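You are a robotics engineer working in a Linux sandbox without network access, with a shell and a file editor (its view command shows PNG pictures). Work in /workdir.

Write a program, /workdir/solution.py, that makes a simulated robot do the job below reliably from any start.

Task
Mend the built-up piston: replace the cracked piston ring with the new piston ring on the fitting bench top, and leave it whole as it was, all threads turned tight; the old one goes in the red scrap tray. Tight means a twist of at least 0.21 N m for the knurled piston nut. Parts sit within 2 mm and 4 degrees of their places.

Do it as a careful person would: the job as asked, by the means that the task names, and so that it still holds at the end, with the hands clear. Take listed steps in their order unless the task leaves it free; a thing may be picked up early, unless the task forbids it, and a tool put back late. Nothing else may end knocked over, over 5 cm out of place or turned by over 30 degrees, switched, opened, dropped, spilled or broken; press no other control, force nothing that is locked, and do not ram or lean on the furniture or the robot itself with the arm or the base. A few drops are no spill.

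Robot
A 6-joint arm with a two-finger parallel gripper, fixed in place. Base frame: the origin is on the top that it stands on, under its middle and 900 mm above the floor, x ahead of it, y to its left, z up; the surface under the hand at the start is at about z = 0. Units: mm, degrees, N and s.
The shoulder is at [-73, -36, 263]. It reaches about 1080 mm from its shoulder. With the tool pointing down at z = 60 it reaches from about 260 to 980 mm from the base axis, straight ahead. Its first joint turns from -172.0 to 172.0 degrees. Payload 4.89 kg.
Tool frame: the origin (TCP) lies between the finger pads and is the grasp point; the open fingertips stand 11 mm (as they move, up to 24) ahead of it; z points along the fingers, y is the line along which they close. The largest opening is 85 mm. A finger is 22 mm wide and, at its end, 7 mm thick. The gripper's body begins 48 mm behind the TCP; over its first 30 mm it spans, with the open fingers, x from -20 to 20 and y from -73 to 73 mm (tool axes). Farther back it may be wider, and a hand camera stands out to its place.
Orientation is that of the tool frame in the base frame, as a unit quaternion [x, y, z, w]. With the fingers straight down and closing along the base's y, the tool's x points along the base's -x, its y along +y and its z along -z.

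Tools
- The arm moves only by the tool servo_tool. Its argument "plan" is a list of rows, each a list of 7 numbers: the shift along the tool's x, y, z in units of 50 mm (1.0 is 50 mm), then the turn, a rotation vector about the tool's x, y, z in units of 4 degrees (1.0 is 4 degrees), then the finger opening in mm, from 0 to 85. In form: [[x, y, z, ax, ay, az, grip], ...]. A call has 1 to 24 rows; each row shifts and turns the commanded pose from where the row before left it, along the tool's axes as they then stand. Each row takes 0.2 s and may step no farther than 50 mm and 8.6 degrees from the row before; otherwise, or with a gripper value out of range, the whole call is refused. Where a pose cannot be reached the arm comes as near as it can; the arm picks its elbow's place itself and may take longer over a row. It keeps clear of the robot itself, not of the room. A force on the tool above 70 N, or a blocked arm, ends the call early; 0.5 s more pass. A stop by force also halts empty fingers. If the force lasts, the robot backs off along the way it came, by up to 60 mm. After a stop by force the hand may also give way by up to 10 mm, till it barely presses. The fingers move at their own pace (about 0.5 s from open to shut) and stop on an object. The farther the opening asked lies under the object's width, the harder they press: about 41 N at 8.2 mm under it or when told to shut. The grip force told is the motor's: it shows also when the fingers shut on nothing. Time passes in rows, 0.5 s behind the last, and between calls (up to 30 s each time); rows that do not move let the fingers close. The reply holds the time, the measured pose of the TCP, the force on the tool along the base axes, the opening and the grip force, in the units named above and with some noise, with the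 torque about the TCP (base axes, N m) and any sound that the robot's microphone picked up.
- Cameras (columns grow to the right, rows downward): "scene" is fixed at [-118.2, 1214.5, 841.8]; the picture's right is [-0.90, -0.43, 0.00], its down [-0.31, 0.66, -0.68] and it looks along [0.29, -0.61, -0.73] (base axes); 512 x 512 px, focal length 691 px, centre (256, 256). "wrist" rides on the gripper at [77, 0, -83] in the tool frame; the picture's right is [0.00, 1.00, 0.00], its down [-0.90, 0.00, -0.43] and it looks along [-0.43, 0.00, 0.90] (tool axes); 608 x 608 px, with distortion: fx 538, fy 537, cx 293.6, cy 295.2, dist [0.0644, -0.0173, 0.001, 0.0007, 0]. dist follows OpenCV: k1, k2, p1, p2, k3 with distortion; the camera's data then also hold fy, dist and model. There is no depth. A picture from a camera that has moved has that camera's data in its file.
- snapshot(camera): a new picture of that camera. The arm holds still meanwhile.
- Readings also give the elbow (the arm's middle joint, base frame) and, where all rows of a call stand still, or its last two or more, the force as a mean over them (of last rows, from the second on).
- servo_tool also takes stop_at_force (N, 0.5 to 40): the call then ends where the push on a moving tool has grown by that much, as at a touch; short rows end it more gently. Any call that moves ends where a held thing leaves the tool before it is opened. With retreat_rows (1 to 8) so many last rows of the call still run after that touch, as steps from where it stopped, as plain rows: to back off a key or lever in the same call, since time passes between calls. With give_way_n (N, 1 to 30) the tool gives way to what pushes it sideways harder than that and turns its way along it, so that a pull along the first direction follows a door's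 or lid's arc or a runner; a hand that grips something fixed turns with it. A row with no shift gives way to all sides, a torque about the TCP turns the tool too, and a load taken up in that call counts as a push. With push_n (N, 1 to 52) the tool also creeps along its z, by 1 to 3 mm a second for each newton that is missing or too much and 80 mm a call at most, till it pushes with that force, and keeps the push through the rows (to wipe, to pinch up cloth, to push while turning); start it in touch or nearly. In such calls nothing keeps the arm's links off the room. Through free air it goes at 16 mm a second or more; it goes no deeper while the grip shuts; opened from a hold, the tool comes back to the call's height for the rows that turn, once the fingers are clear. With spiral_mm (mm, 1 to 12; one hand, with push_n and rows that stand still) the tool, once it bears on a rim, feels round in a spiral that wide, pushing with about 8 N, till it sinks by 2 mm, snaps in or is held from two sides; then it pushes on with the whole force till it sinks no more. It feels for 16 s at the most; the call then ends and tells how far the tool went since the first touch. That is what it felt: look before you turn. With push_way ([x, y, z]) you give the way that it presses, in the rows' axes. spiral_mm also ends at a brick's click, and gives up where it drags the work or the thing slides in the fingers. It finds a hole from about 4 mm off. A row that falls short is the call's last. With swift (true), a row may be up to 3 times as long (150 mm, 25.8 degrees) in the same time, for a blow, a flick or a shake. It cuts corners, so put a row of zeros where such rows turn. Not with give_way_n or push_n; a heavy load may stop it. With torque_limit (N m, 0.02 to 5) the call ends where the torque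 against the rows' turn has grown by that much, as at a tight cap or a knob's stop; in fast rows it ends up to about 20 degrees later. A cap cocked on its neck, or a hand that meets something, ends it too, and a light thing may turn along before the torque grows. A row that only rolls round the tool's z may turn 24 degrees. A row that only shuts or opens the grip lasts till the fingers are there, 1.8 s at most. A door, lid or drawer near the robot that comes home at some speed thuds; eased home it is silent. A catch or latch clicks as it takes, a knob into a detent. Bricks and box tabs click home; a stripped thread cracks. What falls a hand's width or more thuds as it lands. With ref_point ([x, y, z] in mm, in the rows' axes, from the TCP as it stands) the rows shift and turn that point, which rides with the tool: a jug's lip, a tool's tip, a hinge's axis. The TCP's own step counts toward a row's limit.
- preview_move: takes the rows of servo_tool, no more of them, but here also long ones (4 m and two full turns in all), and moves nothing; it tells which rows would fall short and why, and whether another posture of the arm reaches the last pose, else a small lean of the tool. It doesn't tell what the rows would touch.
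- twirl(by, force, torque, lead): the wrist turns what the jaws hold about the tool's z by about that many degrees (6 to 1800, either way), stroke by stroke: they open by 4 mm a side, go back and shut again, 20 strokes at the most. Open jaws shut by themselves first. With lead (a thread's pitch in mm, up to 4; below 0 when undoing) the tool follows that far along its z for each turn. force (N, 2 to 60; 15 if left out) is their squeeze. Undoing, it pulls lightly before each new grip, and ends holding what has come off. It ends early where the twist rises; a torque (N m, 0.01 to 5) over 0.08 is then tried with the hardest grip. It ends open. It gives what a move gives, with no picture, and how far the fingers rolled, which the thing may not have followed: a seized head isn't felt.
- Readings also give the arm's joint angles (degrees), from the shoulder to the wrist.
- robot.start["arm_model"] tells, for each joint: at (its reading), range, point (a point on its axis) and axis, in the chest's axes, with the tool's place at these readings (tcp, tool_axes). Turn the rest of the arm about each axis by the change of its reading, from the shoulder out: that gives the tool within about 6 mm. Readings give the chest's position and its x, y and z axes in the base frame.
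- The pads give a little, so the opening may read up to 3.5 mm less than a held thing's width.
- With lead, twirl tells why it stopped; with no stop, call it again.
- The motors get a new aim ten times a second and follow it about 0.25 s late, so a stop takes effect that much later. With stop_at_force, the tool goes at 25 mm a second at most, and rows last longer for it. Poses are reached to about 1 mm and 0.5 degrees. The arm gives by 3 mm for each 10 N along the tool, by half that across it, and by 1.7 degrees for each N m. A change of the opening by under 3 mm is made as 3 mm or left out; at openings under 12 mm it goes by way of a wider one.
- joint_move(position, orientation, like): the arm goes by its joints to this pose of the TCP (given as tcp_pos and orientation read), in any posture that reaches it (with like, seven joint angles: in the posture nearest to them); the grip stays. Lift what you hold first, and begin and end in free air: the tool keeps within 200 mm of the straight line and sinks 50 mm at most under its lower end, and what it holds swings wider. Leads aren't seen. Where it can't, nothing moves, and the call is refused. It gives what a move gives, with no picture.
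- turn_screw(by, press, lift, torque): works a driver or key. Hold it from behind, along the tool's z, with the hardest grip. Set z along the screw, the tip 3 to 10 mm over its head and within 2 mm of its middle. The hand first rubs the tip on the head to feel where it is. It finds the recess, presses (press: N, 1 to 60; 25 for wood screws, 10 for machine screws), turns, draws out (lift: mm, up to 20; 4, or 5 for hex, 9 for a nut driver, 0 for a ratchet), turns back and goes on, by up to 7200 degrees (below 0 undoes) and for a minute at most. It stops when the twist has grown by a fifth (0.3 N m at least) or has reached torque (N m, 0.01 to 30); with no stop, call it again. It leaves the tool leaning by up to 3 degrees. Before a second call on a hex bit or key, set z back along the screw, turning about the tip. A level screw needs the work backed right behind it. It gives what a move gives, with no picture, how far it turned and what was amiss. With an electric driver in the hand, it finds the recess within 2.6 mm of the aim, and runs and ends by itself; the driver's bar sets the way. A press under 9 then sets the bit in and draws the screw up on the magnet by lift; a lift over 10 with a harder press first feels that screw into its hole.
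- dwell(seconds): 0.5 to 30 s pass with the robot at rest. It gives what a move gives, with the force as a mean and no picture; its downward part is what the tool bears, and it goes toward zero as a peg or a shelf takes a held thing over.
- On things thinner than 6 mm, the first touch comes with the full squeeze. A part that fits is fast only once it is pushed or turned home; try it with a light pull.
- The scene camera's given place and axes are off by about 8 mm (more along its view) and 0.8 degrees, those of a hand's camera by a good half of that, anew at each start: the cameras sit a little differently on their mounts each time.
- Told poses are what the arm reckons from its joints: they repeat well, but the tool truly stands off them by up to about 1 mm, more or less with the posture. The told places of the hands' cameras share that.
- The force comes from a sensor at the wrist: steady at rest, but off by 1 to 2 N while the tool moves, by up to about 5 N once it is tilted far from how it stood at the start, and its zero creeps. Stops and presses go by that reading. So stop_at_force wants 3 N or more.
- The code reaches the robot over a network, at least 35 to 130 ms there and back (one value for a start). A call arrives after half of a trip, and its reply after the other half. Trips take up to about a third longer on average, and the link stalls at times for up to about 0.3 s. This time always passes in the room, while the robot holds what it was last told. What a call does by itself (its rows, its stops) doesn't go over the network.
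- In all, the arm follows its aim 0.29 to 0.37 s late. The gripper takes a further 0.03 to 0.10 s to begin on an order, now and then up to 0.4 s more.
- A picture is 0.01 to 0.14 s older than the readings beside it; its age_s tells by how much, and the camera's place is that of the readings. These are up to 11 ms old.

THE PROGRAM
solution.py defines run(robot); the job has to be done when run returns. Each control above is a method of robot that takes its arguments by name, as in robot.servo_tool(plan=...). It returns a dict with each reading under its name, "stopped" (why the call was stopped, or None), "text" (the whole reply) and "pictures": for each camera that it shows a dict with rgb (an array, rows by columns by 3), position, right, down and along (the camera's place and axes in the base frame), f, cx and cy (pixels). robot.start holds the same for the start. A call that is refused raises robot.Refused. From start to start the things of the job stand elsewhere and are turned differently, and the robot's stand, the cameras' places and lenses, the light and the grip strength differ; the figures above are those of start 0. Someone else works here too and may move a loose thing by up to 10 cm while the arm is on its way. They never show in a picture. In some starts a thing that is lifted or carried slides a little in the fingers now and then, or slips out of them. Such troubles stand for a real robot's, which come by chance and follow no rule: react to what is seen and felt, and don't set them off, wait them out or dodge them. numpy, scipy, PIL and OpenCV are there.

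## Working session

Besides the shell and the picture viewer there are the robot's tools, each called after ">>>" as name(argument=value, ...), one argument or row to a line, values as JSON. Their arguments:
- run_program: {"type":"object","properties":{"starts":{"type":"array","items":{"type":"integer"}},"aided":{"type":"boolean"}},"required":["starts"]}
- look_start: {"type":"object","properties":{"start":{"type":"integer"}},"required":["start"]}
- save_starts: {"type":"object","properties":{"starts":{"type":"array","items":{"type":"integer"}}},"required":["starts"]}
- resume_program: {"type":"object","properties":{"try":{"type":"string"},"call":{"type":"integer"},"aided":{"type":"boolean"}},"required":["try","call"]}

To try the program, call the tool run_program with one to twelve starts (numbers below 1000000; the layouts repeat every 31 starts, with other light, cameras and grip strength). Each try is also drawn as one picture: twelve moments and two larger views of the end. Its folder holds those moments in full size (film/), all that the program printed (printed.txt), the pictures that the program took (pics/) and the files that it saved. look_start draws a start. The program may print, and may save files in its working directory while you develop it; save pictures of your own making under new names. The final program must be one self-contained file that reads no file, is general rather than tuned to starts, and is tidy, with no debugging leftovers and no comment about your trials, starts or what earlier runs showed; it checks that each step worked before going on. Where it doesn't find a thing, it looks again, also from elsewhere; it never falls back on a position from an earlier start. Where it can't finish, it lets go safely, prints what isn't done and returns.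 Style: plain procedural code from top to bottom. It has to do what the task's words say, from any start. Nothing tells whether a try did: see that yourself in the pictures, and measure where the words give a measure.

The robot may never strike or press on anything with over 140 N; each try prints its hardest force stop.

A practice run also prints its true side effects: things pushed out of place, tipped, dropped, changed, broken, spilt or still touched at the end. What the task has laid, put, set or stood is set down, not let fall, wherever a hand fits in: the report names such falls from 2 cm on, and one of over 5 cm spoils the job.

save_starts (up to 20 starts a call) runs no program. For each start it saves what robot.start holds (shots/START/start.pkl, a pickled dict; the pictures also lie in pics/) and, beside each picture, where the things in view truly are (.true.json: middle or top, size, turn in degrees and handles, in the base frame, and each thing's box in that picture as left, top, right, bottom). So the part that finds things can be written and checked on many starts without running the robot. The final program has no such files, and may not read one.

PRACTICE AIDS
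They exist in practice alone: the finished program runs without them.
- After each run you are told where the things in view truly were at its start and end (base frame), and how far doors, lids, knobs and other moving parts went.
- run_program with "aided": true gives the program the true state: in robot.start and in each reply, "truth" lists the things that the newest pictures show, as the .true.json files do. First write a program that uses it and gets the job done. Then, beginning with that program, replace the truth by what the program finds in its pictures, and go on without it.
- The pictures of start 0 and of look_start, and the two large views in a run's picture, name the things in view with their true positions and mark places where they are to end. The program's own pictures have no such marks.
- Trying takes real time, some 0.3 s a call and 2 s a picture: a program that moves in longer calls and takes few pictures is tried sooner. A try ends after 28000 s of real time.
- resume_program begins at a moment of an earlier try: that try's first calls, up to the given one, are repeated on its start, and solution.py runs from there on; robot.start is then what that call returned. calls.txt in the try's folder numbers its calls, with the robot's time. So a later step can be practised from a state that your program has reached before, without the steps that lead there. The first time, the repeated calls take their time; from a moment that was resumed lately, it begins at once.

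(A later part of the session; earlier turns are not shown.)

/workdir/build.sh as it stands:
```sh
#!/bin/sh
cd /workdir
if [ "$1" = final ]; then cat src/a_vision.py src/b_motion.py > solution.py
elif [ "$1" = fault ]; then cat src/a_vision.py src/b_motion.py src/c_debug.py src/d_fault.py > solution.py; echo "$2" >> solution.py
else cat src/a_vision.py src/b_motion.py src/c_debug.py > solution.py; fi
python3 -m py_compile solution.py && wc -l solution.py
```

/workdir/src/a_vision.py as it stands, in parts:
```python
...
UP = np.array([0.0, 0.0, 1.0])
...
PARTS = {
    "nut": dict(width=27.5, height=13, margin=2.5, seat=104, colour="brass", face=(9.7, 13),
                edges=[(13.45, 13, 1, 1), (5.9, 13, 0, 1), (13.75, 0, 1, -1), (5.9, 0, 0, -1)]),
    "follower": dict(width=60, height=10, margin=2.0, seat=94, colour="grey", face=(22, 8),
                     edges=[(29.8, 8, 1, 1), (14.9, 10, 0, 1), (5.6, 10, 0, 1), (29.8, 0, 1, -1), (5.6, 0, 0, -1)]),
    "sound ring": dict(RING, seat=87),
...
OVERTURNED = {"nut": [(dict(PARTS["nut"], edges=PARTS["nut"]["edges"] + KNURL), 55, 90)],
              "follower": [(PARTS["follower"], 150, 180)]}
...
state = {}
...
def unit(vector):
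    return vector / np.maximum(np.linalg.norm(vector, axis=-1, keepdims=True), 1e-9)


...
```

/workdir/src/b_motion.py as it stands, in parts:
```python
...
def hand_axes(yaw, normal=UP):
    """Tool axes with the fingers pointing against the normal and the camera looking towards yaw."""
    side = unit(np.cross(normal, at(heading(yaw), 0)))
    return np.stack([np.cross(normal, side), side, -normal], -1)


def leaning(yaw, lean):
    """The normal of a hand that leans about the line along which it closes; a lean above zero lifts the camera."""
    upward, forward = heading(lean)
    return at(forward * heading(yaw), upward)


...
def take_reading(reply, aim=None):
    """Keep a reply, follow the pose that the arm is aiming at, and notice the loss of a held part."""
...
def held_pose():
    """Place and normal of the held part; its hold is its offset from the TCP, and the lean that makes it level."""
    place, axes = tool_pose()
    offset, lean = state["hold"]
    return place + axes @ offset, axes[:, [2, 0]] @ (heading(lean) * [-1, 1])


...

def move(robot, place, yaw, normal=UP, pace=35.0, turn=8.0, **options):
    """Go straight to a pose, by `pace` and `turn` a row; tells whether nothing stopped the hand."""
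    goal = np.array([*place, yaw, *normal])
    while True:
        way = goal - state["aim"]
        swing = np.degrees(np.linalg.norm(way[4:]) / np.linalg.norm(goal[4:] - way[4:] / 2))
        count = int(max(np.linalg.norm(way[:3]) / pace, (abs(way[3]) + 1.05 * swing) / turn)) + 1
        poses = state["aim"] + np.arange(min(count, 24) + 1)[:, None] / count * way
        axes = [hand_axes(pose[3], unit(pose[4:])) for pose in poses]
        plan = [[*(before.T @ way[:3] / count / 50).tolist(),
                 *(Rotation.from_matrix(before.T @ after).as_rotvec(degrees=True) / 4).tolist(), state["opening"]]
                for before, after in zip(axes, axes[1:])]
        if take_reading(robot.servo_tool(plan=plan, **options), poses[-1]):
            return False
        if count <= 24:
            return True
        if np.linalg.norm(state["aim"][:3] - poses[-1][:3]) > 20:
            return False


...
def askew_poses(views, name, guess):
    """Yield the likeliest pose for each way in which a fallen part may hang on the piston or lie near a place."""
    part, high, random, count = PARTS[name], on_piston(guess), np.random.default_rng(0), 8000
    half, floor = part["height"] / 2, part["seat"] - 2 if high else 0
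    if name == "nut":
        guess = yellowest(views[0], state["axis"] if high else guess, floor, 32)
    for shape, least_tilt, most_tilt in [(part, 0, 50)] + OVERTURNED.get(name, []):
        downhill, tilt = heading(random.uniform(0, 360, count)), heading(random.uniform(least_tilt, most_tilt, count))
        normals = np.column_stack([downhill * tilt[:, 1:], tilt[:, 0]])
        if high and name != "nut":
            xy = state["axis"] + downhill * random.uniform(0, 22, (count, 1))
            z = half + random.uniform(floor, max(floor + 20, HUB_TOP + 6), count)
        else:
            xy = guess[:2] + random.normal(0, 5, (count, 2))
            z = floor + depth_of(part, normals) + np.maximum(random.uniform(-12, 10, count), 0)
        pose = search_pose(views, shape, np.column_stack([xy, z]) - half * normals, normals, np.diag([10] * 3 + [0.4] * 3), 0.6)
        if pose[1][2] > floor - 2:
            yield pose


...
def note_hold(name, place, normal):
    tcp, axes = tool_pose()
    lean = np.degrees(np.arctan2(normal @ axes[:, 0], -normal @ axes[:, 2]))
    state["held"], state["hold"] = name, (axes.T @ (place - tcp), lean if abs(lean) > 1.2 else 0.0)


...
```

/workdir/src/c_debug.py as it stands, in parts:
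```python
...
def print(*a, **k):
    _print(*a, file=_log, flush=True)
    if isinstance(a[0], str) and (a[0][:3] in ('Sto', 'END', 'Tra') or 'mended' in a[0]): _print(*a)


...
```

```bash
cd /workdir && sed -n 420,800p src/b_motion.py
```

```text
def all_round(place, lean):
    return [(rest_yaw(place) + roll, lean) for roll in range(-160, 161, 8)]


def measure_hold(robot):
    """See how the part sits in the fingers; returns the view, and whether the part was made out."""
    view, axes, part = look(robot), tool_pose()[1], PARTS[state["held"]]
    expected, normal = held_pose()
    spans = np.zeros((4, 6))
    spans[:3, :3], spans[3, 3:] = (axes * [7, 1.5, 5]).T, 0.35 * np.cross(normal, axes[:, 1])
    score, place, normal = search_pose([view], part, expected, normal, spans)
    if score < 0.45:
        return view, False
    if abs(place[2] - expected[2]) < 1.8:
        # One picture tells distance poorly, so a part that has not plainly slid keeps the height at which it was taken.
        sight = place - camera_of(view)[0]
        place, normal = fit_pose([view], part, place + sight * (expected[2] - place[2]) / sight[2], normal, (2, 2, 0.01, 4))
    note_hold(state["held"], place, normal)
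    return view, True


def note_hold(name, place, normal):
    tcp, axes = tool_pose()
    lean = np.degrees(np.arctan2(normal @ axes[:, 0], -normal @ axes[:, 2]))
    state["held"], state["hold"] = name, (axes.T @ (place - tcp), lean if abs(lean) > 1.2 else 0.0)


def let_go(robot, room=12):
    state["held"] = None
    set_fingers(robot, state["reading"]["gripper_width"] + room)


def grasp_point(part, place, normal, axes):
    """Where the TCP has to be for a hand with these axes to take a part across its widest place."""
    sideways, ahead = axes[:, 0], axes[:, 2]
    if 55 < tilt_of(normal) < 125:
        return place + part["height"] / 2 * normal + (4 - finger_reach(part["width"])) * ahead
    if normal[2] < 0:
        place, normal = place + part["height"] * normal, -normal
    # Fingers that meet the part at a slant take it with their lower corners.
    slant = sideways @ normal
    shift = np.clip(36 * slant, -9, 9)
    tip = place + (part["margin"] + (11 - abs(shift)) * abs(slant)) * normal + shift * sideways
    return tip - finger_reach(part["width"]) * ahead


def reach_for(robot, name, place, normal):
    """Bring the open fingers round a part; tells whether they got there without a touch."""
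    part, tilt = PARTS[name], tilt_of(normal)
    downhill = np.degrees(np.arctan2(normal[1], normal[0]))
    ways = [(downhill, tilt), (downhill + 180, -tilt)] if 5 < tilt < 175 else all_round(place, -180 * (tilt > 90))
    yaw, lean = best_approach(name, place + part["height"] / 2 * normal, ways, -CAMERA_DOWN)
    hand = leaning(yaw, lean)
    tcp = grasp_point(part, place, normal, hand_axes(yaw, hand))
    state["opening"] = part["width"] + 15
    rise(robot)
    move(robot, tcp + (max(TRAVEL, tcp[2] + 20) - tcp[2]) / hand[2] * hand, yaw, hand)
    if not on_piston(place):
        move(robot, tcp + 30 * hand, yaw, hand, pace=20)
    move(robot, tcp + 4 * hand, yaw, hand, pace=5, stop_at_force=6)
    return not state["reading"]["stopped"] and move(robot, tcp, yaw, hand, pace=2, stop_at_force=6)


def pick_up(robot, name, place, normal):
    """Take a part and lift it clear; tells whether it is in the hand."""
    part = PARTS[name]
    if not reach_for(robot, name, place, normal):
        return False
    if name == "nut" and on_piston(place) and np.linalg.norm(place[:2] - state["axis"]) < 4:
        if not unscrew(robot):
            return False
    else:
        set_fingers(robot, part["width"] - 12)
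        if not grips(name):
            set_fingers(robot, part["width"] + 15)
            return False
        tcp, axes = tool_pose()
        note_hold(name, place - (place - tcp) @ axes[:, 1] * axes[:, 1], normal)
    aim = state["aim"]
    clear = STUD_TOP + 8 - held_pose()[0][2] + depth_of(part, held_pose()[1]) if on_piston(place) else 10
    if not move(robot, aim[:3] + max(clear, 5) * UP, aim[3], unit(aim[4:]), pace=5, stop_at_force=18):
        let_go(robot)
        return False
    rise(robot)
    return True


def carry(robot, place, yaw, lean=None, **options):
    """Move so that the held part comes to this place, and is level there unless the hand's lean is given."""
    offset, levelling = state["hold"]
    hand = leaning(yaw, levelling if lean is None else lean)
    return move(robot, place - hand_axes(yaw, hand) @ offset, yaw, hand, **options)


def set_down(robot, spot):
    """Lower the held part, as level as can be, until it is borne, and let go; returns its pose, or None if it is kept."""
    name, levelling = state["held"], state["hold"][1]
    can_be_righted = CAMERA_DOWN - 92 < levelling < CAMERA_UP + 92
    suited = levelling if can_be_righted else levelling - 180 * np.sign(levelling)
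    yaw, lean = best_approach(name, spot + 5 * UP, all_round(spot, suited), CAMERA_UP)
    normal = leaning(yaw, lean - levelling)
    place = spot + depth_of(PARTS[name], normal) * UP - depth_of(PARTS[name], UP) * normal
    go_over(robot, place, yaw=yaw)
    carry(robot, place + 32 * UP, yaw, lean, pace=20)
    for depth, pace in ((-6, 5), (4, 2), (12, 2)):
        if not carry(robot, place - depth * UP, yaw, lean, pace=pace, stop_at_force=4):
            break
    pose = held_pose() if state["reading"]["stopped"] and held_pose()[0][2] < place[2] + 4.5 else None
    if pose:
        state["where"][name] = at(pose[0], 0)
        let_go(robot, 10)
    rise(robot)
    return pose


def free_spot(name):
    """A place on the bare bench near the piston with room round it."""
    spots = level_grid(state["axis"], 0, 250, 6.0).reshape(-1, 3)
    room = obstacles(name).query(spots[:, :2])[0]
    distance = np.linalg.norm(spots[:, :2] - state["axis"], axis=1)
    stretch = np.linalg.norm(spots[:, :2] - FIRST_JOINT, axis=1)
    usable = (room > 45) & (distance > 135) & (stretch > 350) & (stretch < 860) & (beyond_tray(spots) > 0)
    if not usable.any():
        raise Stuck(f"there is no room on the bench for the {name}")
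    return spots[usable][(np.minimum(room, 85) - 0.3 * distance)[usable].argmax()]


def put_on_bench(robot):
    """Lay the held part on a free spot; one that was upside down comes to stand on its rim first, and is taken anew."""
    name = state["held"]
    for _ in range(7):
        spot = free_spot(name)
        go_over(robot, spot)
        view = past_held_part(measure_hold(robot)[0])
        grid = level_grid(spot, 0, 100, 4.0)
        seen, bare = bench_cover(view, grid)
        taken = (seen & ~bare)[np.linalg.norm(grid - spot, axis=-1) < 45].mean() > 0.1
        taken |= any(score > 0.5 for score, _ in find_level(view, RING, spot, 0, 70))
        pose = None if taken else set_down(robot, spot)
        if not pose:
            state["clutter"] = np.concatenate([state["clutter"], circle(spot, UP, 25, 0, 12)[0][:, :2]])
        elif tilt_of(pose[1]) < 75 or not pick_up(robot, name, *pose):
            return
    raise Stuck(f"the {name} could not be set down")


def put_in_tray(robot):
    for _ in range(3):
        locate_tray(robot)
        measure_hold(robot)
        if set_down(robot, at(state["tray"][0], TRAY_FLOOR)):
            return
    raise Stuck("the cracked ring could not be set down in the tray")


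def slide_down(robot, xy, yaw, entry, seat):
    """Lower the held part from above the entry, easing it sideways where it catches; returns the height reached."""
    for count, shift in enumerate([(0, 0), *(0.7 * heading(yaw + np.array([180, 0, 90, 270])))]):
        if count:
            carry(robot, at(xy + shift, held_pose()[0][2] + 2), yaw, pace=1)
        carry(robot, at(xy + shift, seat - 4), yaw, pace=2, stop_at_force=5)
        height = held_pose()[0][2]
        if not seat + 1.5 < height < entry - 2.5:
            break
    return height


def resting_height(name):
    """Where a part comes to rest when it is lowered over the stud."""
    return THREAD_START if name == "nut" else PARTS[name]["seat"]


def put_on_piston(robot):
    """Lower the held part over the stud and hub; one that sits badly in the hand goes back to the bench.

    So does a nut that sinks past the start of the thread: it is upside down, and is turned over there.
    """
    name, axis = state["held"], state["axis"]
    seat, entry = resting_height(name), STUD_TOP if name in ("nut", "follower") else HUB_TOP
    yaw = rest_yaw(axis)
    for shift in [(0, 0), (0, 0), *heading(yaw + np.array([180, 0, 90, 270]))]:
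        go_over(robot, axis)
        if not measure_hold(robot)[1] or abs(state["hold"][1]) > 8:
            break
        xy = axis + shift
        if not carry(robot, at(xy, entry + 3), yaw, pace=4, stop_at_force=5):
            continue
        height = slide_down(robot, xy + 0.7 * (xy - held_pose()[0][:2]), yaw, entry, seat)
        if name == "nut" and height < seat - 3.2:
            carry(robot, at(xy, entry + 5), yaw, pace=2)
            note_hold(name, held_pose()[0] + PARTS[name]["height"] * UP, -UP)
            break
        if height < max(seat + 2, entry - 10):
            state["where"][name] = at(axis, seat)
            let_go(robot)
            return
    put_on_bench(robot)


def bring(robot, name, arrived, put):
    """Take a part from wherever it is and put it, until it is seen to have arrived."""
    sure = True
    for _ in range(10):
        place, normal = locate(robot, name, sure)
        if arrived(robot, name, place, normal):
            return
        sure = False
        try:
            if pick_up(robot, name, place, normal):
                put(robot)
                sure = tilt_of(normal) < 5
        except Slipped:
            print(f"The {name} slipped out of the fingers; looking for it.")
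        if state["opening"] < PARTS[name]["width"]:
            set_fingers(robot, PARTS[name]["width"] + 15)
        rise(robot)
        state["opening"] = 85.0
    raise Stuck(f"the {name} could not be brought to its place")


def lies_on_bench(robot, name, place, normal):
    return place[2] < 3 and tilt_of(normal) < 4 and beyond_tray(place) > 0


def lies_in_tray(robot, name, place, normal):
    if place[2] > TRAY_FLOOR + 4:
        return False
    locate_tray(robot)
    return beyond_tray(place) < -20


def is_seated(robot, name, place, normal):
    return (np.linalg.norm(place[:2] - state["axis"]) < 1.9 and tilt_of(normal) < 3.5
            and -2.5 < place[2] - resting_height(name) < 1.8)


# ---------------------------------------------------------------- the nut

def meet_nut(robot):
    """Look how high the nut stands on the stud and put the open fingers round it; returns that height."""
    nut, axis, yaw = PARTS["nut"], state["axis"], state["aim"][3]
    score, place, _ = level_on_piston(look(robot), "nut")
    if score < 0.4:
        return None
    state["opening"] = nut["width"] + 14
    tcp = at(axis, place[2] + nut["margin"] + finger_reach(nut["width"]))
    return place[2] if move(robot, tcp, yaw, pace=3, stop_at_force=6) else None


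def nut_lifts(robot, force):
    """Pull lightly at the gripped nut; tells whether it came up, and eases the pull where it did not."""
    aim = state["aim"]
    if move(robot, aim[:3] + (2.5 + 0.4 * force) * UP, aim[3], unit(aim[4:]), pace=1, stop_at_force=force):
        return True
    move(robot, aim[:3], aim[3], unit(aim[4:]), pace=1, stop_at_force=force)
    return False


def unscrew(robot):
    """Turn the nut off the stud; tells whether it is in the hand."""
    nut = PARTS["nut"]
    for _ in range(10):
        height = meet_nut(robot)
        if height is None:
            return False
        off = False
        if height > THREAD_START - 1.2:
            set_fingers(robot, nut["width"] - 12)
            off = nut_lifts(robot, 10)
        if not off:
            by = np.clip((THREAD_START + 1 - height) / PITCH * 360, 360, 900)
            off = "come off" in (take_reading(robot.twirl(by=-float(by), force=25, lead=-PITCH, torque=1.0)) or "")
        if off and grips("nut"):
            state["opening"] = nut["width"] - 12
            note_hold("nut", tool_pose()[0] - (nut["margin"] + finger_reach(nut["width"])) * UP, UP)
            return True
        set_fingers(robot, nut["width"] + 14)
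    raise Stuck("the nut does not come off")


def turn_wrist(robot, by, turn, **options):
    """Roll the hand clockwise as seen from above; tells whether nothing stopped it."""
    aim = state["aim"]
    return move(robot, aim[:3], aim[3] - by, unit(aim[4:]), turn=turn, **options)


def start_thread(robot):
    """Turn the loose nut under a light push; tells whether it then holds against a light pull."""
    set_fingers(robot, PARTS["nut"]["width"] + 14)
    turn_wrist(robot, state["aim"][3] - rest_yaw(state["axis"]) - 150, 8)
    if meet_nut(robot) is None:
        return False
    set_fingers(robot, PARTS["nut"]["width"] - 12)
    for _ in range(3):
        if take_reading(robot.servo_tool(plan=[[0, 0, 0, 0, 0, 2.5, state["opening"]]] * 10, push_n=4, torque_limit=0.2)):
            break
    aim = state["aim"]
    holds = not nut_lifts(robot, 5)
    if not holds:
        move(robot, aim[:3], aim[3], unit(aim[4:]), pace=1, stop_at_force=4)
    set_fingers(robot, PARTS["nut"]["width"] + 14)
    return holds


def tighten(robot):
    """Give the nut a slow turn with the hardest grip; returns the twist that it bore."""
    turn_wrist(robot, state["aim"][3] - rest_yaw(state["axis"]) - 60, 8)
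    if meet_nut(robot) is None:
        return 0.0
    slack = np.mean([robot.dwell(seconds=0.5)["wrist_torque"][2] for _ in range(3)])
    set_fingers(robot, 0)
    twists = [0.0] * 3
    while np.mean(twists[-3:]) < TIGHT and len(twists) < 55:
        turn_wrist(robot, 2 if twists[-1] > 0.12 else 3, 1.5)
        twists.append(state["reading"]["wrist_torque"][2] - slack)
    set_fingers(robot, PARTS["nut"]["width"] + 14)
    return np.mean(twists[-3:])


def screw_on(robot):
    """Fit the nut, run it down the stud and tighten it."""
    nut = PARTS["nut"]
    for _ in range(3):
        bring(robot, "nut", is_seated, put_on_piston)
        if not reach_for(robot, "nut", at(state["axis"], state["where"]["nut"][2]), UP):
            continue
        for _ in range(10):
            height = meet_nut(robot)
            if height is None:
                break
            if height > THREAD_START - 3 and not start_thread(robot):
                continue
            down = height < nut["seat"] + 0.5 or take_reading(robot.twirl(by=1800, force=20, lead=PITCH))
            set_fingers(robot, nut["width"] + 14)
            if down and tighten(robot) >= TIGHT and (meet_nut(robot) or np.inf) < nut["seat"] + 2:
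                return
    raise Stuck("the nut could not be tightened on its seat")


# ---------------------------------------------------------------- the job

def withdraw(robot):
    """Set down what is still held, and take the open hand up and away from the work."""
    try:
        if state["held"]:
            put_on_bench(robot)
    except (Slipped, Stuck):
        if state["held"]:
            state["held"], aim = None, state["aim"]
            move(robot, at(aim, 15), aim[3], unit(aim[4:]), pace=5, stop_at_force=4)
    let_go(robot)
    rise(robot, 250)


def run(robot):
    state.clear()
    state.update(mount=np.zeros(6), grey=(0.01, 0.005), held=None, opening=85.0)
    take_reading(robot.start)
    steps = [("find the piston, the new ring and the tray", survey, ())]
    steps += [(f"take off the {name}", bring, (name, lies_on_bench, put_on_bench))
              for name in ("nut", "follower", "sound ring", "spacer")]
    steps += [("put the cracked ring in the tray", bring, ("cracked ring", lies_in_tray, put_in_tray))]
    steps += [(f"fit the {name}", bring, (name, is_seated, put_on_piston))
              for name in ("new ring", "spacer", "sound ring", "follower")]
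    steps += [("fit and tighten the nut", screw_on, ())]
    try:
        while steps:
            _, step, arguments = steps[0]
            step(robot, *arguments)
            steps.pop(0)
        print("The piston is mended and its nut is tight.")
    except (Stuck, robot.Refused) as trouble:
        print(f"Stopped: {trouble}. Not done: {'; '.join(step[0] for step in steps)}.")
    withdraw(robot)
```

```bash
cd /workdir && cat src/c_debug.py src/d_fault.py; cat lg.sh ev.sh odd.sh; cat off.py
```

```text
# ---------------------------------------------------------------- DEV ONLY
import pickle, time, traceback
np.set_printoptions(precision=2, suppress=True, linewidth=220)
_dev = dict(n=0, calls=0, depth=0, truth=[])
_print = print
_log = open('log.txt', 'w')
def print(*a, **k):
    _print(*a, file=_log, flush=True)
    if isinstance(a[0], str) and (a[0][:3] in ('Sto', 'END', 'Tra') or 'mended' in a[0]): _print(*a)


def _fmt(x):
    if isinstance(x, dict): return '{}'
    if isinstance(x, (float, np.floating)): return '%.2f' % x
    if isinstance(x, np.ndarray): return str(x.round(2)) if x.size < 10 else 'arr'
    if isinstance(x, (tuple, list)): return '(' + ', '.join(_fmt(y) for y in x[:4]) + ')'
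    if callable(x) or isinstance(x, _Robot): return ''
    return str(x)


def _trace(name, enter=False, args=True):
    f = globals()[name]
    def g(*a, **k):
        head = name + '(' + (' '.join(_fmt(x) for x in a if _fmt(x) not in ('', '{}', '({})')) if args else '') + ')'
        if enter: print('  ' * _dev['depth'] + '>', head, 't=%.0f call=%d' % (state['reading']['t'], _dev['calls']))
        _dev['depth'] += 1
        try: r = f(*a, **k)
        finally: _dev['depth'] -= 1
        extra = ''
        if name == 'measure_hold' and state['held']: extra = 'hold ' + _fmt(state['hold'])
        if name == 'pick_up': extra = 'w %.1f f %.0f' % (state['reading']['gripper_width'], state['reading']['gripper_force'])
        if name == 'calibrate': extra = 'mount ' + _fmt(state['mount'])
        if not enter or r is not None: print('  ' * _dev['depth'] + ' ', head, '->', _fmt(r), extra, '#%d' % (_dev['n'] - 1))
        return r
    globals()[name] = g


for _n in ('bring', 'survey', 'screw_on', 'pick_up', 'put_on_bench', 'put_on_piston', 'put_in_tray', 'start_thread', 'tighten', 'withdraw'): _trace(_n, True)
for _n in ('search_pose', 'calibrate', 'best_approach'): _trace(_n, args=False)
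for _n in ('find_tray', 'level_on_bench', 'examine', 'measure_hold', 'meet_nut', 'free_spot', 'set_down', 'find_piston', 'slide_down', 'nut_lifts'): _trace(_n)


class _Robot:
    def __init__(self, robot):
        self.robot, self.start, self.Refused = robot, robot.start, robot.Refused

    def __getattr__(self, name):
        def call(**k):
            r = getattr(self.robot, name)(**k)
            _dev['calls'] += 1
            if name == 'snapshot':
                keep = {key: (value if key != 'reading' else {a: b for a, b in value.items() if a not in ('pictures', 'arm_model')}) for key, value in state.items() if key != 'clutter'}
                pic = dict(list(r['pictures'].values())[0]); pic.pop('rgb')
                pickle.dump(dict(pic=pic, state=keep, truth=r.get('truth'), call=_dev['calls']), open('s%03d.pkl' % _dev['n'], 'wb'))
                if 'clutter' in state: np.save('clutter.npy', state['clutter'])
                _dev['n'] += 1
            elif r['stopped'] or name == 'twirl' or 'push_n' in k or state['opening'] == 0:
                held = held_pose()[0] if state['held'] else None
                state_before = state['reading']; state['reading'] = r
                held = held_pose()[0] if state['held'] else None
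                state['reading'] = state_before
                print('  ' * _dev['depth'] + '   .', name, {a: b for a, b in k.items() if a != 'plan'}, 't', r['t'], r['tcp_pos'], 'part', _fmt(held), 'F', r['contact_force'], 'Tz', r['wrist_torque'][2], 'w', r['gripper_width'], r['gripper_force'], 'j7', r['joint angles'][-1], (r['stopped'] or '').replace('stopped in row ', 'STOP').replace(': the force on the tool', '')[:45], [l for l in r['text'].split('\n') if 'sound' in l or 'hear' in l or 'rolled' in l] or '')
            return r
        return call


_run = run
def run(robot):
    try: _run(_Robot(robot))
    except Exception: print(traceback.format_exc())
    print('END t', state['reading']['t'], 'calls', _dev['calls'], 'pics', _dev['n'], 'cpu', time.process_time())


# ---------------------------------------------------------------- DEV ONLY: deliberate drops to practise recovery
_fault = dict(done=set(), rng=None)
def _inject(fname):
    f = globals()[fname]
    def g(robot):
        name = state['held']
        if _fault['rng'] is None: _fault['rng'] = np.random.default_rng(int(robot.start['pictures']['scene']['rgb'].astype(int).sum()) + SALT)
        rng = _fault['rng']
        key = (name, fname)
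        if key not in _fault['done'] and name in WHICH and fname in WHEN:
            _fault['done'].add(key)
            r = rng.uniform(*SPAN)
            centre = state['axis'] if MODE == 'piston' else state['tray'][0]
            if MODE == 'part':
                others = [p for k, p in state['where'].items() if k != name and p[2] < 3]
                if not others: return f(robot)
                centre = others[rng.integers(len(others))][:2]
            xy = centre + r * heading(rng.uniform(0, 360))
            go_over(robot, xy)
            state['where'][name], state['held'] = held_pose()[0], None
            set_fingers(robot, PARTS[name]['width'] + 6)
            robot.dwell(seconds=1.0)
            t = robot.robot.snapshot(camera='scene'); _dev['calls'] += 1
            pickle.dump({}, open('s%03d.pkl' % _dev['n'], 'wb')); _dev['n'] += 1
            rel = lambda c: (np.array(c) - at(state['axis'], 0)).round().astype(int).tolist()
            key = {'nut': 'knurled', 'follower': 'follower', 'spacer': 'spacer', 'cracked ring': 'cracked'}.get(name, 'piston ring')
            print('DROP', name, fname, 'r %.0f' % r, [(rel(x['centre']), x['tilt']) for x in t.get('truth') or [] if (key in x['name'] if key != 'piston ring' else x['name'] == key)])
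            raise Slipped(name)
        return f(robot)
    globals()[fname] = g
for _n in ('put_on_bench', 'put_on_piston', 'put_in_tray'): _inject(_n)
#!/bin/sh
f=runs/$1/log.txt; [ -f $f ] || f=runs/$1/printed.txt
grep -v "level_on_bench\|free_spot\|calibrate\|servo_tool {} t.*j7 [-0-9. ]*$\|set_down(\|pick_up(.*True" $f | sed 's/  */ /g; s/\[ /[/g' | cut -c1-${2:-170}
#!/bin/sh
grep "DROP\|examine\|best_approach\|set_down\|pick_up(.*->\|measure_hold\|Stopped\|slide_down" runs/$1/log.txt | sed 's/  */ /g; s/\[ /[/g; s/best_approach(.*) ->/approach/; s/\(\.[0-9]\)[0-9]/\1/g' | cut -c1-${2:-130}
#!/bin/sh
for d in runs/$1_start*; do f=$d/log.txt; echo "== $d $(grep -c 'slide_down' $f) slides, $(grep -c 'STOP' $f) stops, $(grep -c '> pick_up' $f) picks; $(tail -1 $f)"; grep "slipped\|-> None\|-> False\|Stopped:\|Traceback\|Error\|({}, False)" $f | grep -v "nut_lifts(5" | sed 's/  */ /g' | cut -c1-110 | head -${2:-8}; done
import pickle,glob,json,os,sys,time
exec(open('/workdir/src/a_vision.py').read()+open('/workdir/src/b_motion.py').read())
np.set_printoptions(precision=2,suppress=True,linewidth=220)
def rundir(r): return glob.glob('/workdir/runs/%03d_*'%r)[0]
class R:
    def __init__(s,pic): s.pic=pic
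    def snapshot(s,camera): return dict(pictures=dict(wrist=s.pic))
def load(r,n,keep=()):
    d=rundir(r); s=pickle.load(open(f'{d}/s{n:03d}.pkl','rb'))
    fs=sorted(f for f in glob.glob(d+'/pics/*.png'))
    fs=[f for f in fs if not os.path.basename(f).startswith('000_')]
    fs.sort(key=lambda f:int(os.path.basename(f).split('_')[0]))
    pic=dict(s['pic'],rgb=cv2.imread(fs[n])[...,::-1].copy())
    old={k:state[k] for k in keep if k in state}
    state.clear(); state.update(s['state']); state.update(old)
    if os.path.exists(d+'/clutter.npy'): state['clutter']=np.load(d+'/clutter.npy')
    if 'grey' not in state: state['grey']=grey_of(d,fs)
    v=look(R(pic)); v['truth']=s['truth']; v['tag']=f'{r}/{n}'
    return v
def npics(r): return len(glob.glob(rundir(r)+'/s[0-9]*.pkl'))
def crop(v,centre,half,size=600,fits=(),gamma=1.0,mask=False):
    c=project(v,np.array(centre,float)); k=size/(2*half)
    M=np.array([[k,0,size/2-k*c[0]],[0,k,size/2-k*c[1]]])
    rgb=255*(v['rgb']/255)**gamma
    if mask: rgb=rgb*(0.5+0.5*v['clear'][...,None])+(1-v['clear'][...,None])*[0,60,0]
    im=cv2.warpAffine(rgb.astype(np.uint8)[...,::-1].copy(),M,(size,size),flags=cv2.INTER_CUBIC)
    for shape,place,normal in fits:
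        for rr,h,wl,fc in shape['edges']:
            P,o=circle(place,normal,rr,h,60); f=facing(v,P,o,normal,wl,fc); u=project(v,P); ok=visible(v,P,u)[f]; u=u[f]
            for p,o in zip(u@M[:,:2].T+M[:,2],ok): cv2.circle(im,tuple((p*16).round().astype(int)),16,(0,255,0) if o else (255,0,255),-1,cv2.LINE_AA,4)
    cv2.putText(im,v['tag'],(3,16),0,.6,(0,255,255),2)
    return im
def sheet(ims,cols,out='/workdir/v/a.png'):
    ims=list(ims)
    while len(ims)%cols: ims.append(ims[0]*0)
    cv2.imwrite(out,np.vstack([np.hstack(ims[i:i+cols]) for i in range(0,len(ims),cols)]))
def use(tag):
    global rundir
    rundir=lambda r:'/workdir/runs/'+tag
TRUE={'knurled piston nut':'nut','piston follower':'follower','bronze spacer ring':'spacer','cracked piston ring':'cracked ring','piston ring':'ring'}
def things(v): return [(TRUE[t['name']],np.array(t['centre']),t['foot_top_z'],t['tilt']) for t in v['truth'] or [] if t['name'] in TRUE]
KEY={'nut':'nut','follower':'follower','spacer':'spacer','cracked ring':'cracked ring','sound ring':'ring','new ring':'ring'}
def is_scene(n): return not pickle.load(open(f'{rundir(0)}/s{n:03d}.pkl','rb'))

_G={}
def grey_of(d,fs):
    if d not in _G:
        keep=dict(state); st=pickle.load(open(f'{d}/s010.pkl','rb'))['state']; state.update(st); c=[]
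        for k in range(1,9):
            s=pickle.load(open(f'{d}/s{k:03d}.pkl','rb')); v=dict(s['pic'],on_hand=True)
            c.append(sample(cv2.imread(fs[k])[...,::-1].astype(np.float32),project(v,circle(at(st['axis'],0),UP,22,102,24)[0])))
        _G[d]=tints(np.median(c,(0,1)))[:2]; state.clear(); state.update(keep)
    return _G[d]
```

```bash
cd /workdir && mkdir -p src_016 && cp src/* src_016/ && python3 - <<'EOF'
import re
p='src/b_motion.py'; s=open(p).read()
old=s[s.index('def move(robot'):s.index('        if take_reading(robot.servo_tool(plan=plan, **options), poses[-1]):')]
new='''def steps_between(poses):
    """The shift and the turn from each pose of the hand to the next, in the tool's axes."""
    axes = Rotation.from_matrix([hand_axes(pose[3], unit(pose[4:])) for pose in poses])
    return axes[:-1].inv().apply(np.diff(poses[:, :3], axis=0)), (axes[:-1].inv() * axes[1:]).as_rotvec(degrees=True)


def move(robot, place, yaw, normal=UP, pace=35.0, turn=8.0, **options):
    """Go straight to a pose, by `pace` and `turn` a row; tells whether nothing stopped the hand."""
    goal = np.array([*place, yaw, *normal])
    while True:
        way = goal - state["aim"]
        swing = 50 * np.linalg.norm(steps_between(np.linspace(state["aim"], goal, 51))[1], axis=1).max()
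        count = int(max(np.linalg.norm(way[:3]) / pace, swing / turn)) + 1
        poses = state["aim"] + np.arange(min(count, 24) + 1)[:, None] / count * way
        shifts, turns = steps_between(poses)
        plan = np.column_stack([shifts / 50, turns / 4, np.full(len(shifts), state["opening"])]).tolist()
'''
s=s.replace(old,new)
s=s.replace('''    pose = held_pose() if state["reading"]["stopped"] and held_pose()[0][2] < place[2] + 4.5 else None
''','''    # With a leaning hand it is a corner of the fingers that meets the bench first.
    down = state["reading"]["stopped"] and held_pose()[0][2] < place[2] + 4.5 + 0.17 * abs(lean)
    pose = held_pose() if down else None
''')
s=s.replace('''    for shape, least_tilt, most_tilt in [(part, 0, 50)] + OVERTURNED.get(name, []):
''','''    hanging = high and name != "nut"
    for shape, least_tilt, most_tilt in [(part, 0, 50)] + ([] if hanging else OVERTURNED.get(name, [])):
''')
s=s.replace('''        if high and name != "nut":
            xy = state["axis"] + downhill''','''        if hanging:
            xy = state["axis"] + downhill''')
s=s.replace('''    except (Slipped, Stuck):
        if state["held"]:''','''    except (Slipped, Stuck, robot.Refused):
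        if state["held"]:''')
open(p,'w').write(s)
EOF
diff src_016/b_motion.py src/b_motion.py; python3 - <<'EOF'
exec(open('/workdir/off.py').read())
rng=np.random.default_rng(0)
class Rb:
    worst=0;rows=0
    def servo_tool(s,plan,**k):
        p=np.array(plan); s.worst=max(s.worst,np.linalg.norm(p[:,3:6],axis=1).max()*4); s.rows+=len(p); raise KeyError
rb=Rb()
for i in range(1500):
    y0,y1=rng.uniform(-200,200,2); l0,l1=rng.uniform(-56,56,2)*rng.integers(0,2,2)
    state.update(aim=np.array([500,0,100,y0,*leaning(y0,l0)]),opening=80)
    try: move(rb,np.array([500,10,120.]),y1,leaning(y1,l1))
    except KeyError: pass
print(rb.worst)
EOF
for d in runs/015_start* runs/016_start*; do grep -h "search_pose" $d/log.txt | awk '{print}' | head -0; done; grep -h -B3 "examine(.*True) -> (" runs/016_start*/log.txt | grep search_pose | sed 's/  */ /g; s/\[ /[/g' | awk '{print $3}' | tr -d '(,' | sort -n | tr '\n' ' '
```

```text
93a94,99
> def steps_between(poses):
>     """The shift and the turn from each pose of the hand to the next, in the tool's axes."""
>     axes = Rotation.from_matrix([hand_axes(pose[3], unit(pose[4:])) for pose in poses])
>     return axes[:-1].inv().apply(np.diff(poses[:, :3], axis=0)), (axes[:-1].inv() * axes[1:]).as_rotvec(degrees=True)
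> 
> 
99,100c105,106
<         swing = np.degrees(np.linalg.norm(way[4:]) / np.linalg.norm(goal[4:] - way[4:] / 2))
<         count = int(max(np.linalg.norm(way[:3]) / pace, (abs(way[3]) + 1.05 * swing) / turn)) + 1
---
>         swing = 50 * np.linalg.norm(steps_between(np.linspace(state["aim"], goal, 51))[1], axis=1).max()
>         count = int(max(np.linalg.norm(way[:3]) / pace, swing / turn)) + 1
102,105c108,109
<         axes = [hand_axes(pose[3], unit(pose[4:])) for pose in poses]
<         plan = [[*(before.T @ way[:3] / count / 50).tolist(),
<                  *(Rotation.from_matrix(before.T @ after).as_rotvec(degrees=True) / 4).tolist(), state["opening"]]
<                 for before, after in zip(axes, axes[1:])]
---
>         shifts, turns = steps_between(poses)
>         plan = np.column_stack([shifts / 50, turns / 4, np.full(len(shifts), state["opening"])]).tolist()
316c320,321
<     for shape, least_tilt, most_tilt in [(part, 0, 50)] + OVERTURNED.get(name, []):
---
>     hanging = high and name != "nut"
>     for shape, least_tilt, most_tilt in [(part, 0, 50)] + ([] if hanging else OVERTURNED.get(name, [])):
319c324
<         if high and name != "nut":
---
>         if hanging:
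528c533,535
<     pose = held_pose() if state["reading"]["stopped"] and held_pose()[0][2] < place[2] + 4.5 else None
---
>     # With a leaning hand it is a corner of the fingers that meets the bench first.
>     down = state["reading"]["stopped"] and held_pose()[0][2] < place[2] + 4.5 + 0.17 * abs(lean)
>     pose = held_pose() if down else None
767c774
<     except (Slipped, Stuck):
---
>     except (Slipped, Stuck, robot.Refused):
8.068954362878916
0.08 0.15 0.18 0.19 0.22 0.24 0.26 0.26 0.26 0.27 0.29 0.30 0.33 0.35 0.35 0.40 0.41 0.42 0.42 0.42 0.43 0.44 0.45 0.46 0.48 0.48 0.49 0.50 0.51 0.51 0.52 0.52 0.53 0.57 0.58 0.58 0.58 0.62 0.66 0.70 0.71 0.73 0.73 0.73 0.73 0.76 0.76 0.76 0.76 0.77 0.77 0.77 0.78 0.79 0.79 0.79 0.80 0.80 0.80 0.80 0.81 0.82 0.82 0.82 0.83 0.83 0.83 0.83 0.84 0.84 0.84 0.84 0.84 0.85 0.85 0.85 0.85 0.86 0.86 0.86 0.86 0.86 0.86 
```

```bash
cd /workdir && python3 - <<'EOF'
p='src/d_fault.py'; s=open(p).read()
s=s.replace("""            r = rng.uniform(*SPAN)
""","""            if MODE == 'flip':
                print('DROP flip', name)
                note_hold(name, held_pose()[0] + PARTS[name]['height'] * UP, -UP)
                return f(robot)
            r = rng.uniform(*SPAN)
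""")
open(p,'w').write(s)
EOF
./build.sh fault "SALT=1; MODE='flip'; SPAN=(8,32); WHICH=['nut']; WHEN=('put_on_bench',)"
```

```text
1274 solution.py
```

>>> run_program(
  starts=[0,3,7,12],
  aided=true,
)

```text
start 0: the program ran to its end; ended at 930 s after 361 calls; force stops 0; side effects: none; picture: runs/017_start0/film.png
truly, at the start (base frame, mm): piston ring middle [36.0, 708.0, 4.0], turned 40.0 degrees; bronze spacer ring middle [144.0, 670.0, 82.0], turned 90.0 degrees; piston ring middle [144.0, 670.0, 90.0], turned 90.0 degrees; piston follower middle [144.0, 670.0, 99.0], turned 90.0 degrees; knurled piston nut middle [144.0, 670.0, 110.0], turned 90.0 degrees; cracked piston ring middle [144.0, 670.0, 74.0], turned 90.0 degrees; scrap tray top [204.0, 914.0, 4.0], turned 115.0 degrees; ear defenders middle [-296.0, 490.0, 418.0], turned -90.0 degrees; steel parts dish middle [-176.0, 300.0, 21.0], turned 90.0 degrees; job card middle [-136.0, 470.0, 0.0], turned 96.0 degrees; ink pad middle [-136.0, 640.0, 8.0], turned 90.0 degrees
truly, at the end (base frame, mm): piston ring middle [144.0, 670.0, 73.0], turned 105.0 degrees; bronze spacer ring middle [144.0, 670.0, 82.0], turned 87.0 degrees; piston ring middle [144.0, 670.0, 90.0], turned 86.0 degrees; piston follower middle [144.0, 671.0, 99.0], turned 86.0 degrees; knurled piston nut middle [144.0, 670.0, 110.0], turned -118.0 degrees; cracked piston ring middle [204.0, 917.0, 8.0], turned 75.0 degrees; scrap tray top [204.0, 914.0, 4.0], turned 115.0 degrees; red scrap tray middle [204.0, 914.0, 13.0], turned 115.0 degrees; ink pad middle [-136.0, 640.0, 8.0], turned 90.0 degrees; rubber stamp middle [-136.0, 770.0, 39.0], turned 90.0 degrees; job card middle [-136.0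, 470.0, 0.0], turned 96.0 degrees
The piston is mended and its nut is tight.
END t 929.4 calls 361 pics 60 cpu 100.300613113

start 3: the program ran to its end; ended at 977 s after 385 calls; force stops 0; side effects: none; picture: runs/017_start3/film.png
truly, at the start (base frame, mm): piston ring middle [645.0, -238.0, 4.0], turned -15.0 degrees; bronze spacer ring middle [620.0, -144.0, 82.0], turned 0.0 degrees; piston ring middle [620.0, -144.0, 90.0], turned 0.0 degrees; piston follower middle [620.0, -144.0, 99.0], turned 0.0 degrees; knurled piston nut middle [620.0, -144.0, 110.0], turned 0.0 degrees; cracked piston ring middle [620.0, -144.0, 74.0], turned 0.0 degrees; scrap tray top [802.0, -249.0, 4.0], turned 8.0 degrees; ink pad middle [590.0, 136.0, 8.0], turned 0.0 degrees; red scrap tray middle [802.0, -249.0, 13.0], turned 8.0 degrees
truly, at the end (base frame, mm): piston ring middle [620.0, -144.0, 73.0], turned -146.0 degrees; bronze spacer ring middle [620.0, -143.0, 82.0], turned -2.0 degrees; piston ring middle [620.0, -145.0, 90.0], turned -3.0 degrees; piston follower middle [620.0, -144.0, 99.0], turned -4.0 degrees; knurled piston nut middle [620.0, -144.0, 110.0], turned 6.0 degrees; cracked piston ring middle [802.0, -249.0, 8.0], turned -17.0 degrees; scrap tray top [802.0, -249.0, 4.0], turned 8.0 degrees; red scrap tray middle [802.0, -249.0, 13.0], turned 8.0 degrees; ink pad middle [590.0, 136.0, 8.0], turned 0.0 degrees; rubber stamp middle [720.0, 136.0, 39.0], turned 0.0 degrees; second fitting bench drawer middle [723.0, -132.0, -122.0], slid to 0.0 (shut 0.0, open 445.0); job card middle [420.0, 136.0, 0.0], turned 6.0 degrees
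truly, parts that move: second fitting bench drawer slides from 0 (shut) to 445 (open) mm: 0 at the start, 0 to 0 on the way, 0 at the end
The piston is mended and its nut is tight.
END t 977.3 calls 385 pics 62 cpu 102.106296168

start 7: the program ran to its end; ended at 971 s after 390 calls; force stops 0; side effects: none; picture: runs/017_start7/film.png
truly, at the start (base frame, mm): piston ring middle [205.0, 408.0, 4.0], turned 177.0 degrees; bronze spacer ring middle [94.0, 570.0, 82.0], turned 90.0 degrees; piston ring middle [94.0, 570.0, 90.0], turned 90.0 degrees; piston follower middle [94.0, 570.0, 99.0], turned 90.0 degrees; knurled piston nut middle [94.0, 570.0, 110.0], turned 90.0 degrees; cracked piston ring middle [94.0, 570.0, 74.0], turned 90.0 degrees; scrap tray top [157.0, 736.0, 4.0], turned 96.0 degrees; ear defenders middle [-347.0, 390.0, 418.0], turned -90.0 degrees; pipe wrench middle [-354.0, 670.0, 341.0], turned 19.0 degrees; job card middle [-186.0, 370.0, 0.0], turned 96.0 degrees; flat screwdriver middle [-358.0, 111.0, 404.0], turned 142.0 degrees; ink pad middle [-186.0, 540.0, 8.0], turned 90.0 degrees; steel parts dish middle [-226.0, 200.0, 21.0], turned 90.0 degrees; rubber stamp middle [-186.0, 670.0, 39.0], turned 90.0 degrees
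truly, at the end (base frame, mm): piston ring middle [94.0, 570.0, 73.0], turned -164.0 degrees; bronze spacer ring middle [94.0, 570.0, 82.0], turned 88.0 degrees; piston ring middle [93.0, 570.0, 90.0], turned 86.0 degrees; piston follower middle [93.0, 571.0, 99.0], turned 86.0 degrees; knurled piston nut middle [94.0, 570.0, 110.0], turned 25.0 degrees; cracked piston ring middle [157.0, 736.0, 8.0], turned 57.0 degrees; scrap tray top [157.0, 736.0, 4.0], turned 96.0 degrees; red scrap tray middle [157.0, 736.0, 13.0], turned 96.0 degrees; ink pad middle [-186.0, 540.0, 8.0], turned 90.0 degrees; rubber stamp middle [-186.0, 670.0, 39.0], turned 90.0 degrees; second fitting bench drawer middle [82.0, 673.0, -122.0], slid to 0.0 (shut 0.0, open 445.0); job card middle [-186.0, 370.0, 0.0], turned 96.0 degrees
truly, parts that move: second fitting bench drawer slides from 0 (shut) to 445 (open) mm: 0 at the start, 0 to 0 on the way, 0 at the end; left fitting bench drawer slides from 0 (shut) to 445 (open) mm: 0 at the start, 0 to 0 on the way, 0 at the end
The piston is mended and its nut is tight.
END t 971.5 calls 390 pics 67 cpu 109.35070548

start 12: the program ran to its end; ended at 977 s after 374 calls; force stops 0; side effects: none; picture: runs/017_start12/film.png
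truly, at the start (base frame, mm): piston ring middle [6.0, 714.0, 4.0], turned 148.0 degrees; bronze spacer ring middle [94.0, 670.0, 82.0], turned 90.0 degrees; piston ring middle [94.0, 670.0, 90.0], turned 90.0 degrees; piston follower middle [94.0, 670.0, 99.0], turned 90.0 degrees; knurled piston nut middle [94.0, 670.0, 110.0], turned 90.0 degrees; cracked piston ring middle [94.0, 670.0, 74.0], turned 90.0 degrees; scrap tray top [148.0, 858.0, 4.0], turned 96.0 degrees; ear defenders middle [-346.0, 490.0, 418.0], turned -90.0 degrees; ink pad middle [-186.0, 640.0, 8.0], turned 90.0 degrees; job card middle [-186.0, 470.0, 0.0], turned 96.0 degrees; rubber stamp middle [-186.0, 770.0, 39.0], turned 90.0 degrees; steel parts dish middle [-226.0, 300.0, 21.0], turned 90.0 degrees
truly, at the end (base frame, mm): piston ring middle [94.0, 670.0, 73.0], turned -116.0 degrees; bronze spacer ring middle [94.0, 669.0, 82.0], turned 88.0 degrees; piston ring middle [95.0, 670.0, 90.0], turned 88.0 degrees; piston follower middle [94.0, 670.0, 99.0], turned 85.0 degrees; knurled piston nut middle [94.0, 670.0, 110.0], turned 45.0 degrees; cracked piston ring middle [149.0, 857.0, 8.0], turned 49.0 degrees; scrap tray top [148.0, 858.0, 4.0], turned 96.0 degrees; red scrap tray middle [148.0, 858.0, 13.0], turned 96.0 degrees; ink pad middle [-186.0, 640.0, 8.0], turned 90.0 degrees; rubber stamp middle [-186.0, 770.0, 39.0], turned 90.0 degrees; job card middle [-186.0, 470.0, 0.0], turned 96.0 degrees
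The piston is mended and its nut is tight.
END t 976.5 calls 374 pics 65 cpu 116.724897431
```

```bash
cd /workdir; for s in 0 7; do echo == $s; ./ev.sh 017_start$s 120 | grep -n "nut\|DROP\|approach\|set_down\|slide" | awk 'NR<=14 || NR>48'; done; ./odd.sh 017 5
```

```text
== 0
2: examine(nut [144.4 670.3 104. ] False) -> ([144.2 670.1 104.5], [0. 0. 1.]) #12
3: approach (71.4, 0) #12
4: pick_up(nut [144.2 670.1 104.5] [0. 0. 1.]) -> True w 28.2 f 41 #15
5:DROP flip nut
7: approach (59.3, -0.8) #16
8: set_down([252.4 586.3 0. ]) -> ([251.8 586.6 12.6], [-0. -0. -1.]) #16
9: approach (59.4, -38) #16
10: pick_up(nut [251.8 586.6 12.6] [-0. -0. -1.]) -> True w 28.2 f 40 #16
12: approach (83.3, 56.0) #17
13: set_down([252.4 586.3 0. ]) -> ([253.3 593.3 14.3], [-0.1 -0.9 0.0]) #17
14: approach (83.2, -38.0) #17
15: pick_up(nut [253.3 593.3 14.3] [-0.1 -0.9 0.0]) -> True w 28.2 f 41 #17
17: approach (19.3, 44.0) #18
18: set_down([252.4 586.3 0. ]) -> ([253.6 586.4 4.4 ], [-0.1 -0.0 0.9]) #18
89: set_down([252.4 586.3 0. ]) -> ([253.8 586.6 4.9 ], [-0.1 -0.0 0.9]) #50
90: examine(nut [253.8 586.6 0. ] False) -> ([253.4 587.1 -0. ], [0. 0. 1.]) #51
91: approach (59.3, 0) #51
92: pick_up(nut [253.4 587.1 -0. ] [0. 0. 1.]) -> True w 27.5 f 41 #51
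94: slide_down([143.8 670.4] 71.4 119.0 113.2) -> 112.9 #52
95: examine(nut [144.4 670.3 113.2 ] False) -> ([144.3 670.6 112.6], [-0. -0. 1.]) #53
96: approach (71.4, 0) #53
== 7
2: examine(nut [91.4 569.5 104. ] False) -> ([91.2 570.0 104.3 ], [0. -0. 1.]) #12
3: approach (73.4, 0) #12
4: pick_up(nut [91.2 570.0 104.3 ] [0. -0. 1.]) -> True w 28.0 f 36 #15
5:DROP flip nut
7: approach (85.9, -2.8) #16
8: set_down([-28.5 635.5 0. ]) -> ([-28.3 635.3 12.3], [0. 0. -1.]) #16
9: approach (85.9, -38) #16
10: pick_up(nut [-28.3 635.3 12.3] [0. 0. -1.]) -> True w 28.0 f 36 #16
12: approach (85.9, 56.0) #17
13: set_down([-28.5 635.5 0. ]) -> ([-28.0 642.4 15.7], [-0.0 -0.9 0.0]) #17
14: approach (86.2, -38.0) #17
15: pick_up(nut [-28.0 642.4 15.7] [-0.0 -0.9 0.0]) -> True w 28.0 f 36 #17
17: approach (85.9, 52.9) #18
18: set_down([-28.5 635.5 0. ]) -> ([-28.4 635.5 4.3], [-0. -0. 1.]) #18
92: approach (18.7, 44.0) #57
93: set_down([199.4 485.5 0. ]) -> ([200.1 485.6 4.0], [-0.1 -0.0 0.9]) #57
94: examine(nut [200.1 485.6 0. ] False) -> ([199.0 484.0 -0. ], [0. 0. 1.]) #58
95: approach (58.6, 0) #58
96: pick_up(nut [199.0 484.0 -0. ] [0. 0. 1.]) -> True w 27.6 f 36 #58
98: slide_down([91.5 569.4] 73.3 119.0 113.2) -> 113.0 #59
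99: examine(nut [91.4 569.5 113.2 ] False) -> ([91.6 570. 112.7], [0. -0. 1.]) #60
100: approach (73.3, 0) #60
== runs/017_start0 6 slides, 16 stops, 15 picks; END t 929.4 calls 361 pics 60 cpu 100.300613113
== runs/017_start12 6 slides, 22 stops, 16 picks; END t 976.5 calls 374 pics 65 cpu 116.724897431
The follower slipped out of the fingers; looking for it.
 start_thread() -> False #59
== runs/017_start3 7 slides, 17 stops, 15 picks; END t 977.3 calls 385 pics 62 cpu 102.106296168
 set_down([ 530.41 -245.67 0. ]) -> None #17
== runs/017_start7 6 slides, 19 stops, 16 picks; END t 971.5 calls 390 pics 67 cpu 109.35070548
 pick_up(new ring [202.86 408.26 -0. ] [0. 0. 1.]) -> False w 76.0 f 0 #34
 examine(new ring [202.86 408.26 -0. ] True) -> None #37
```

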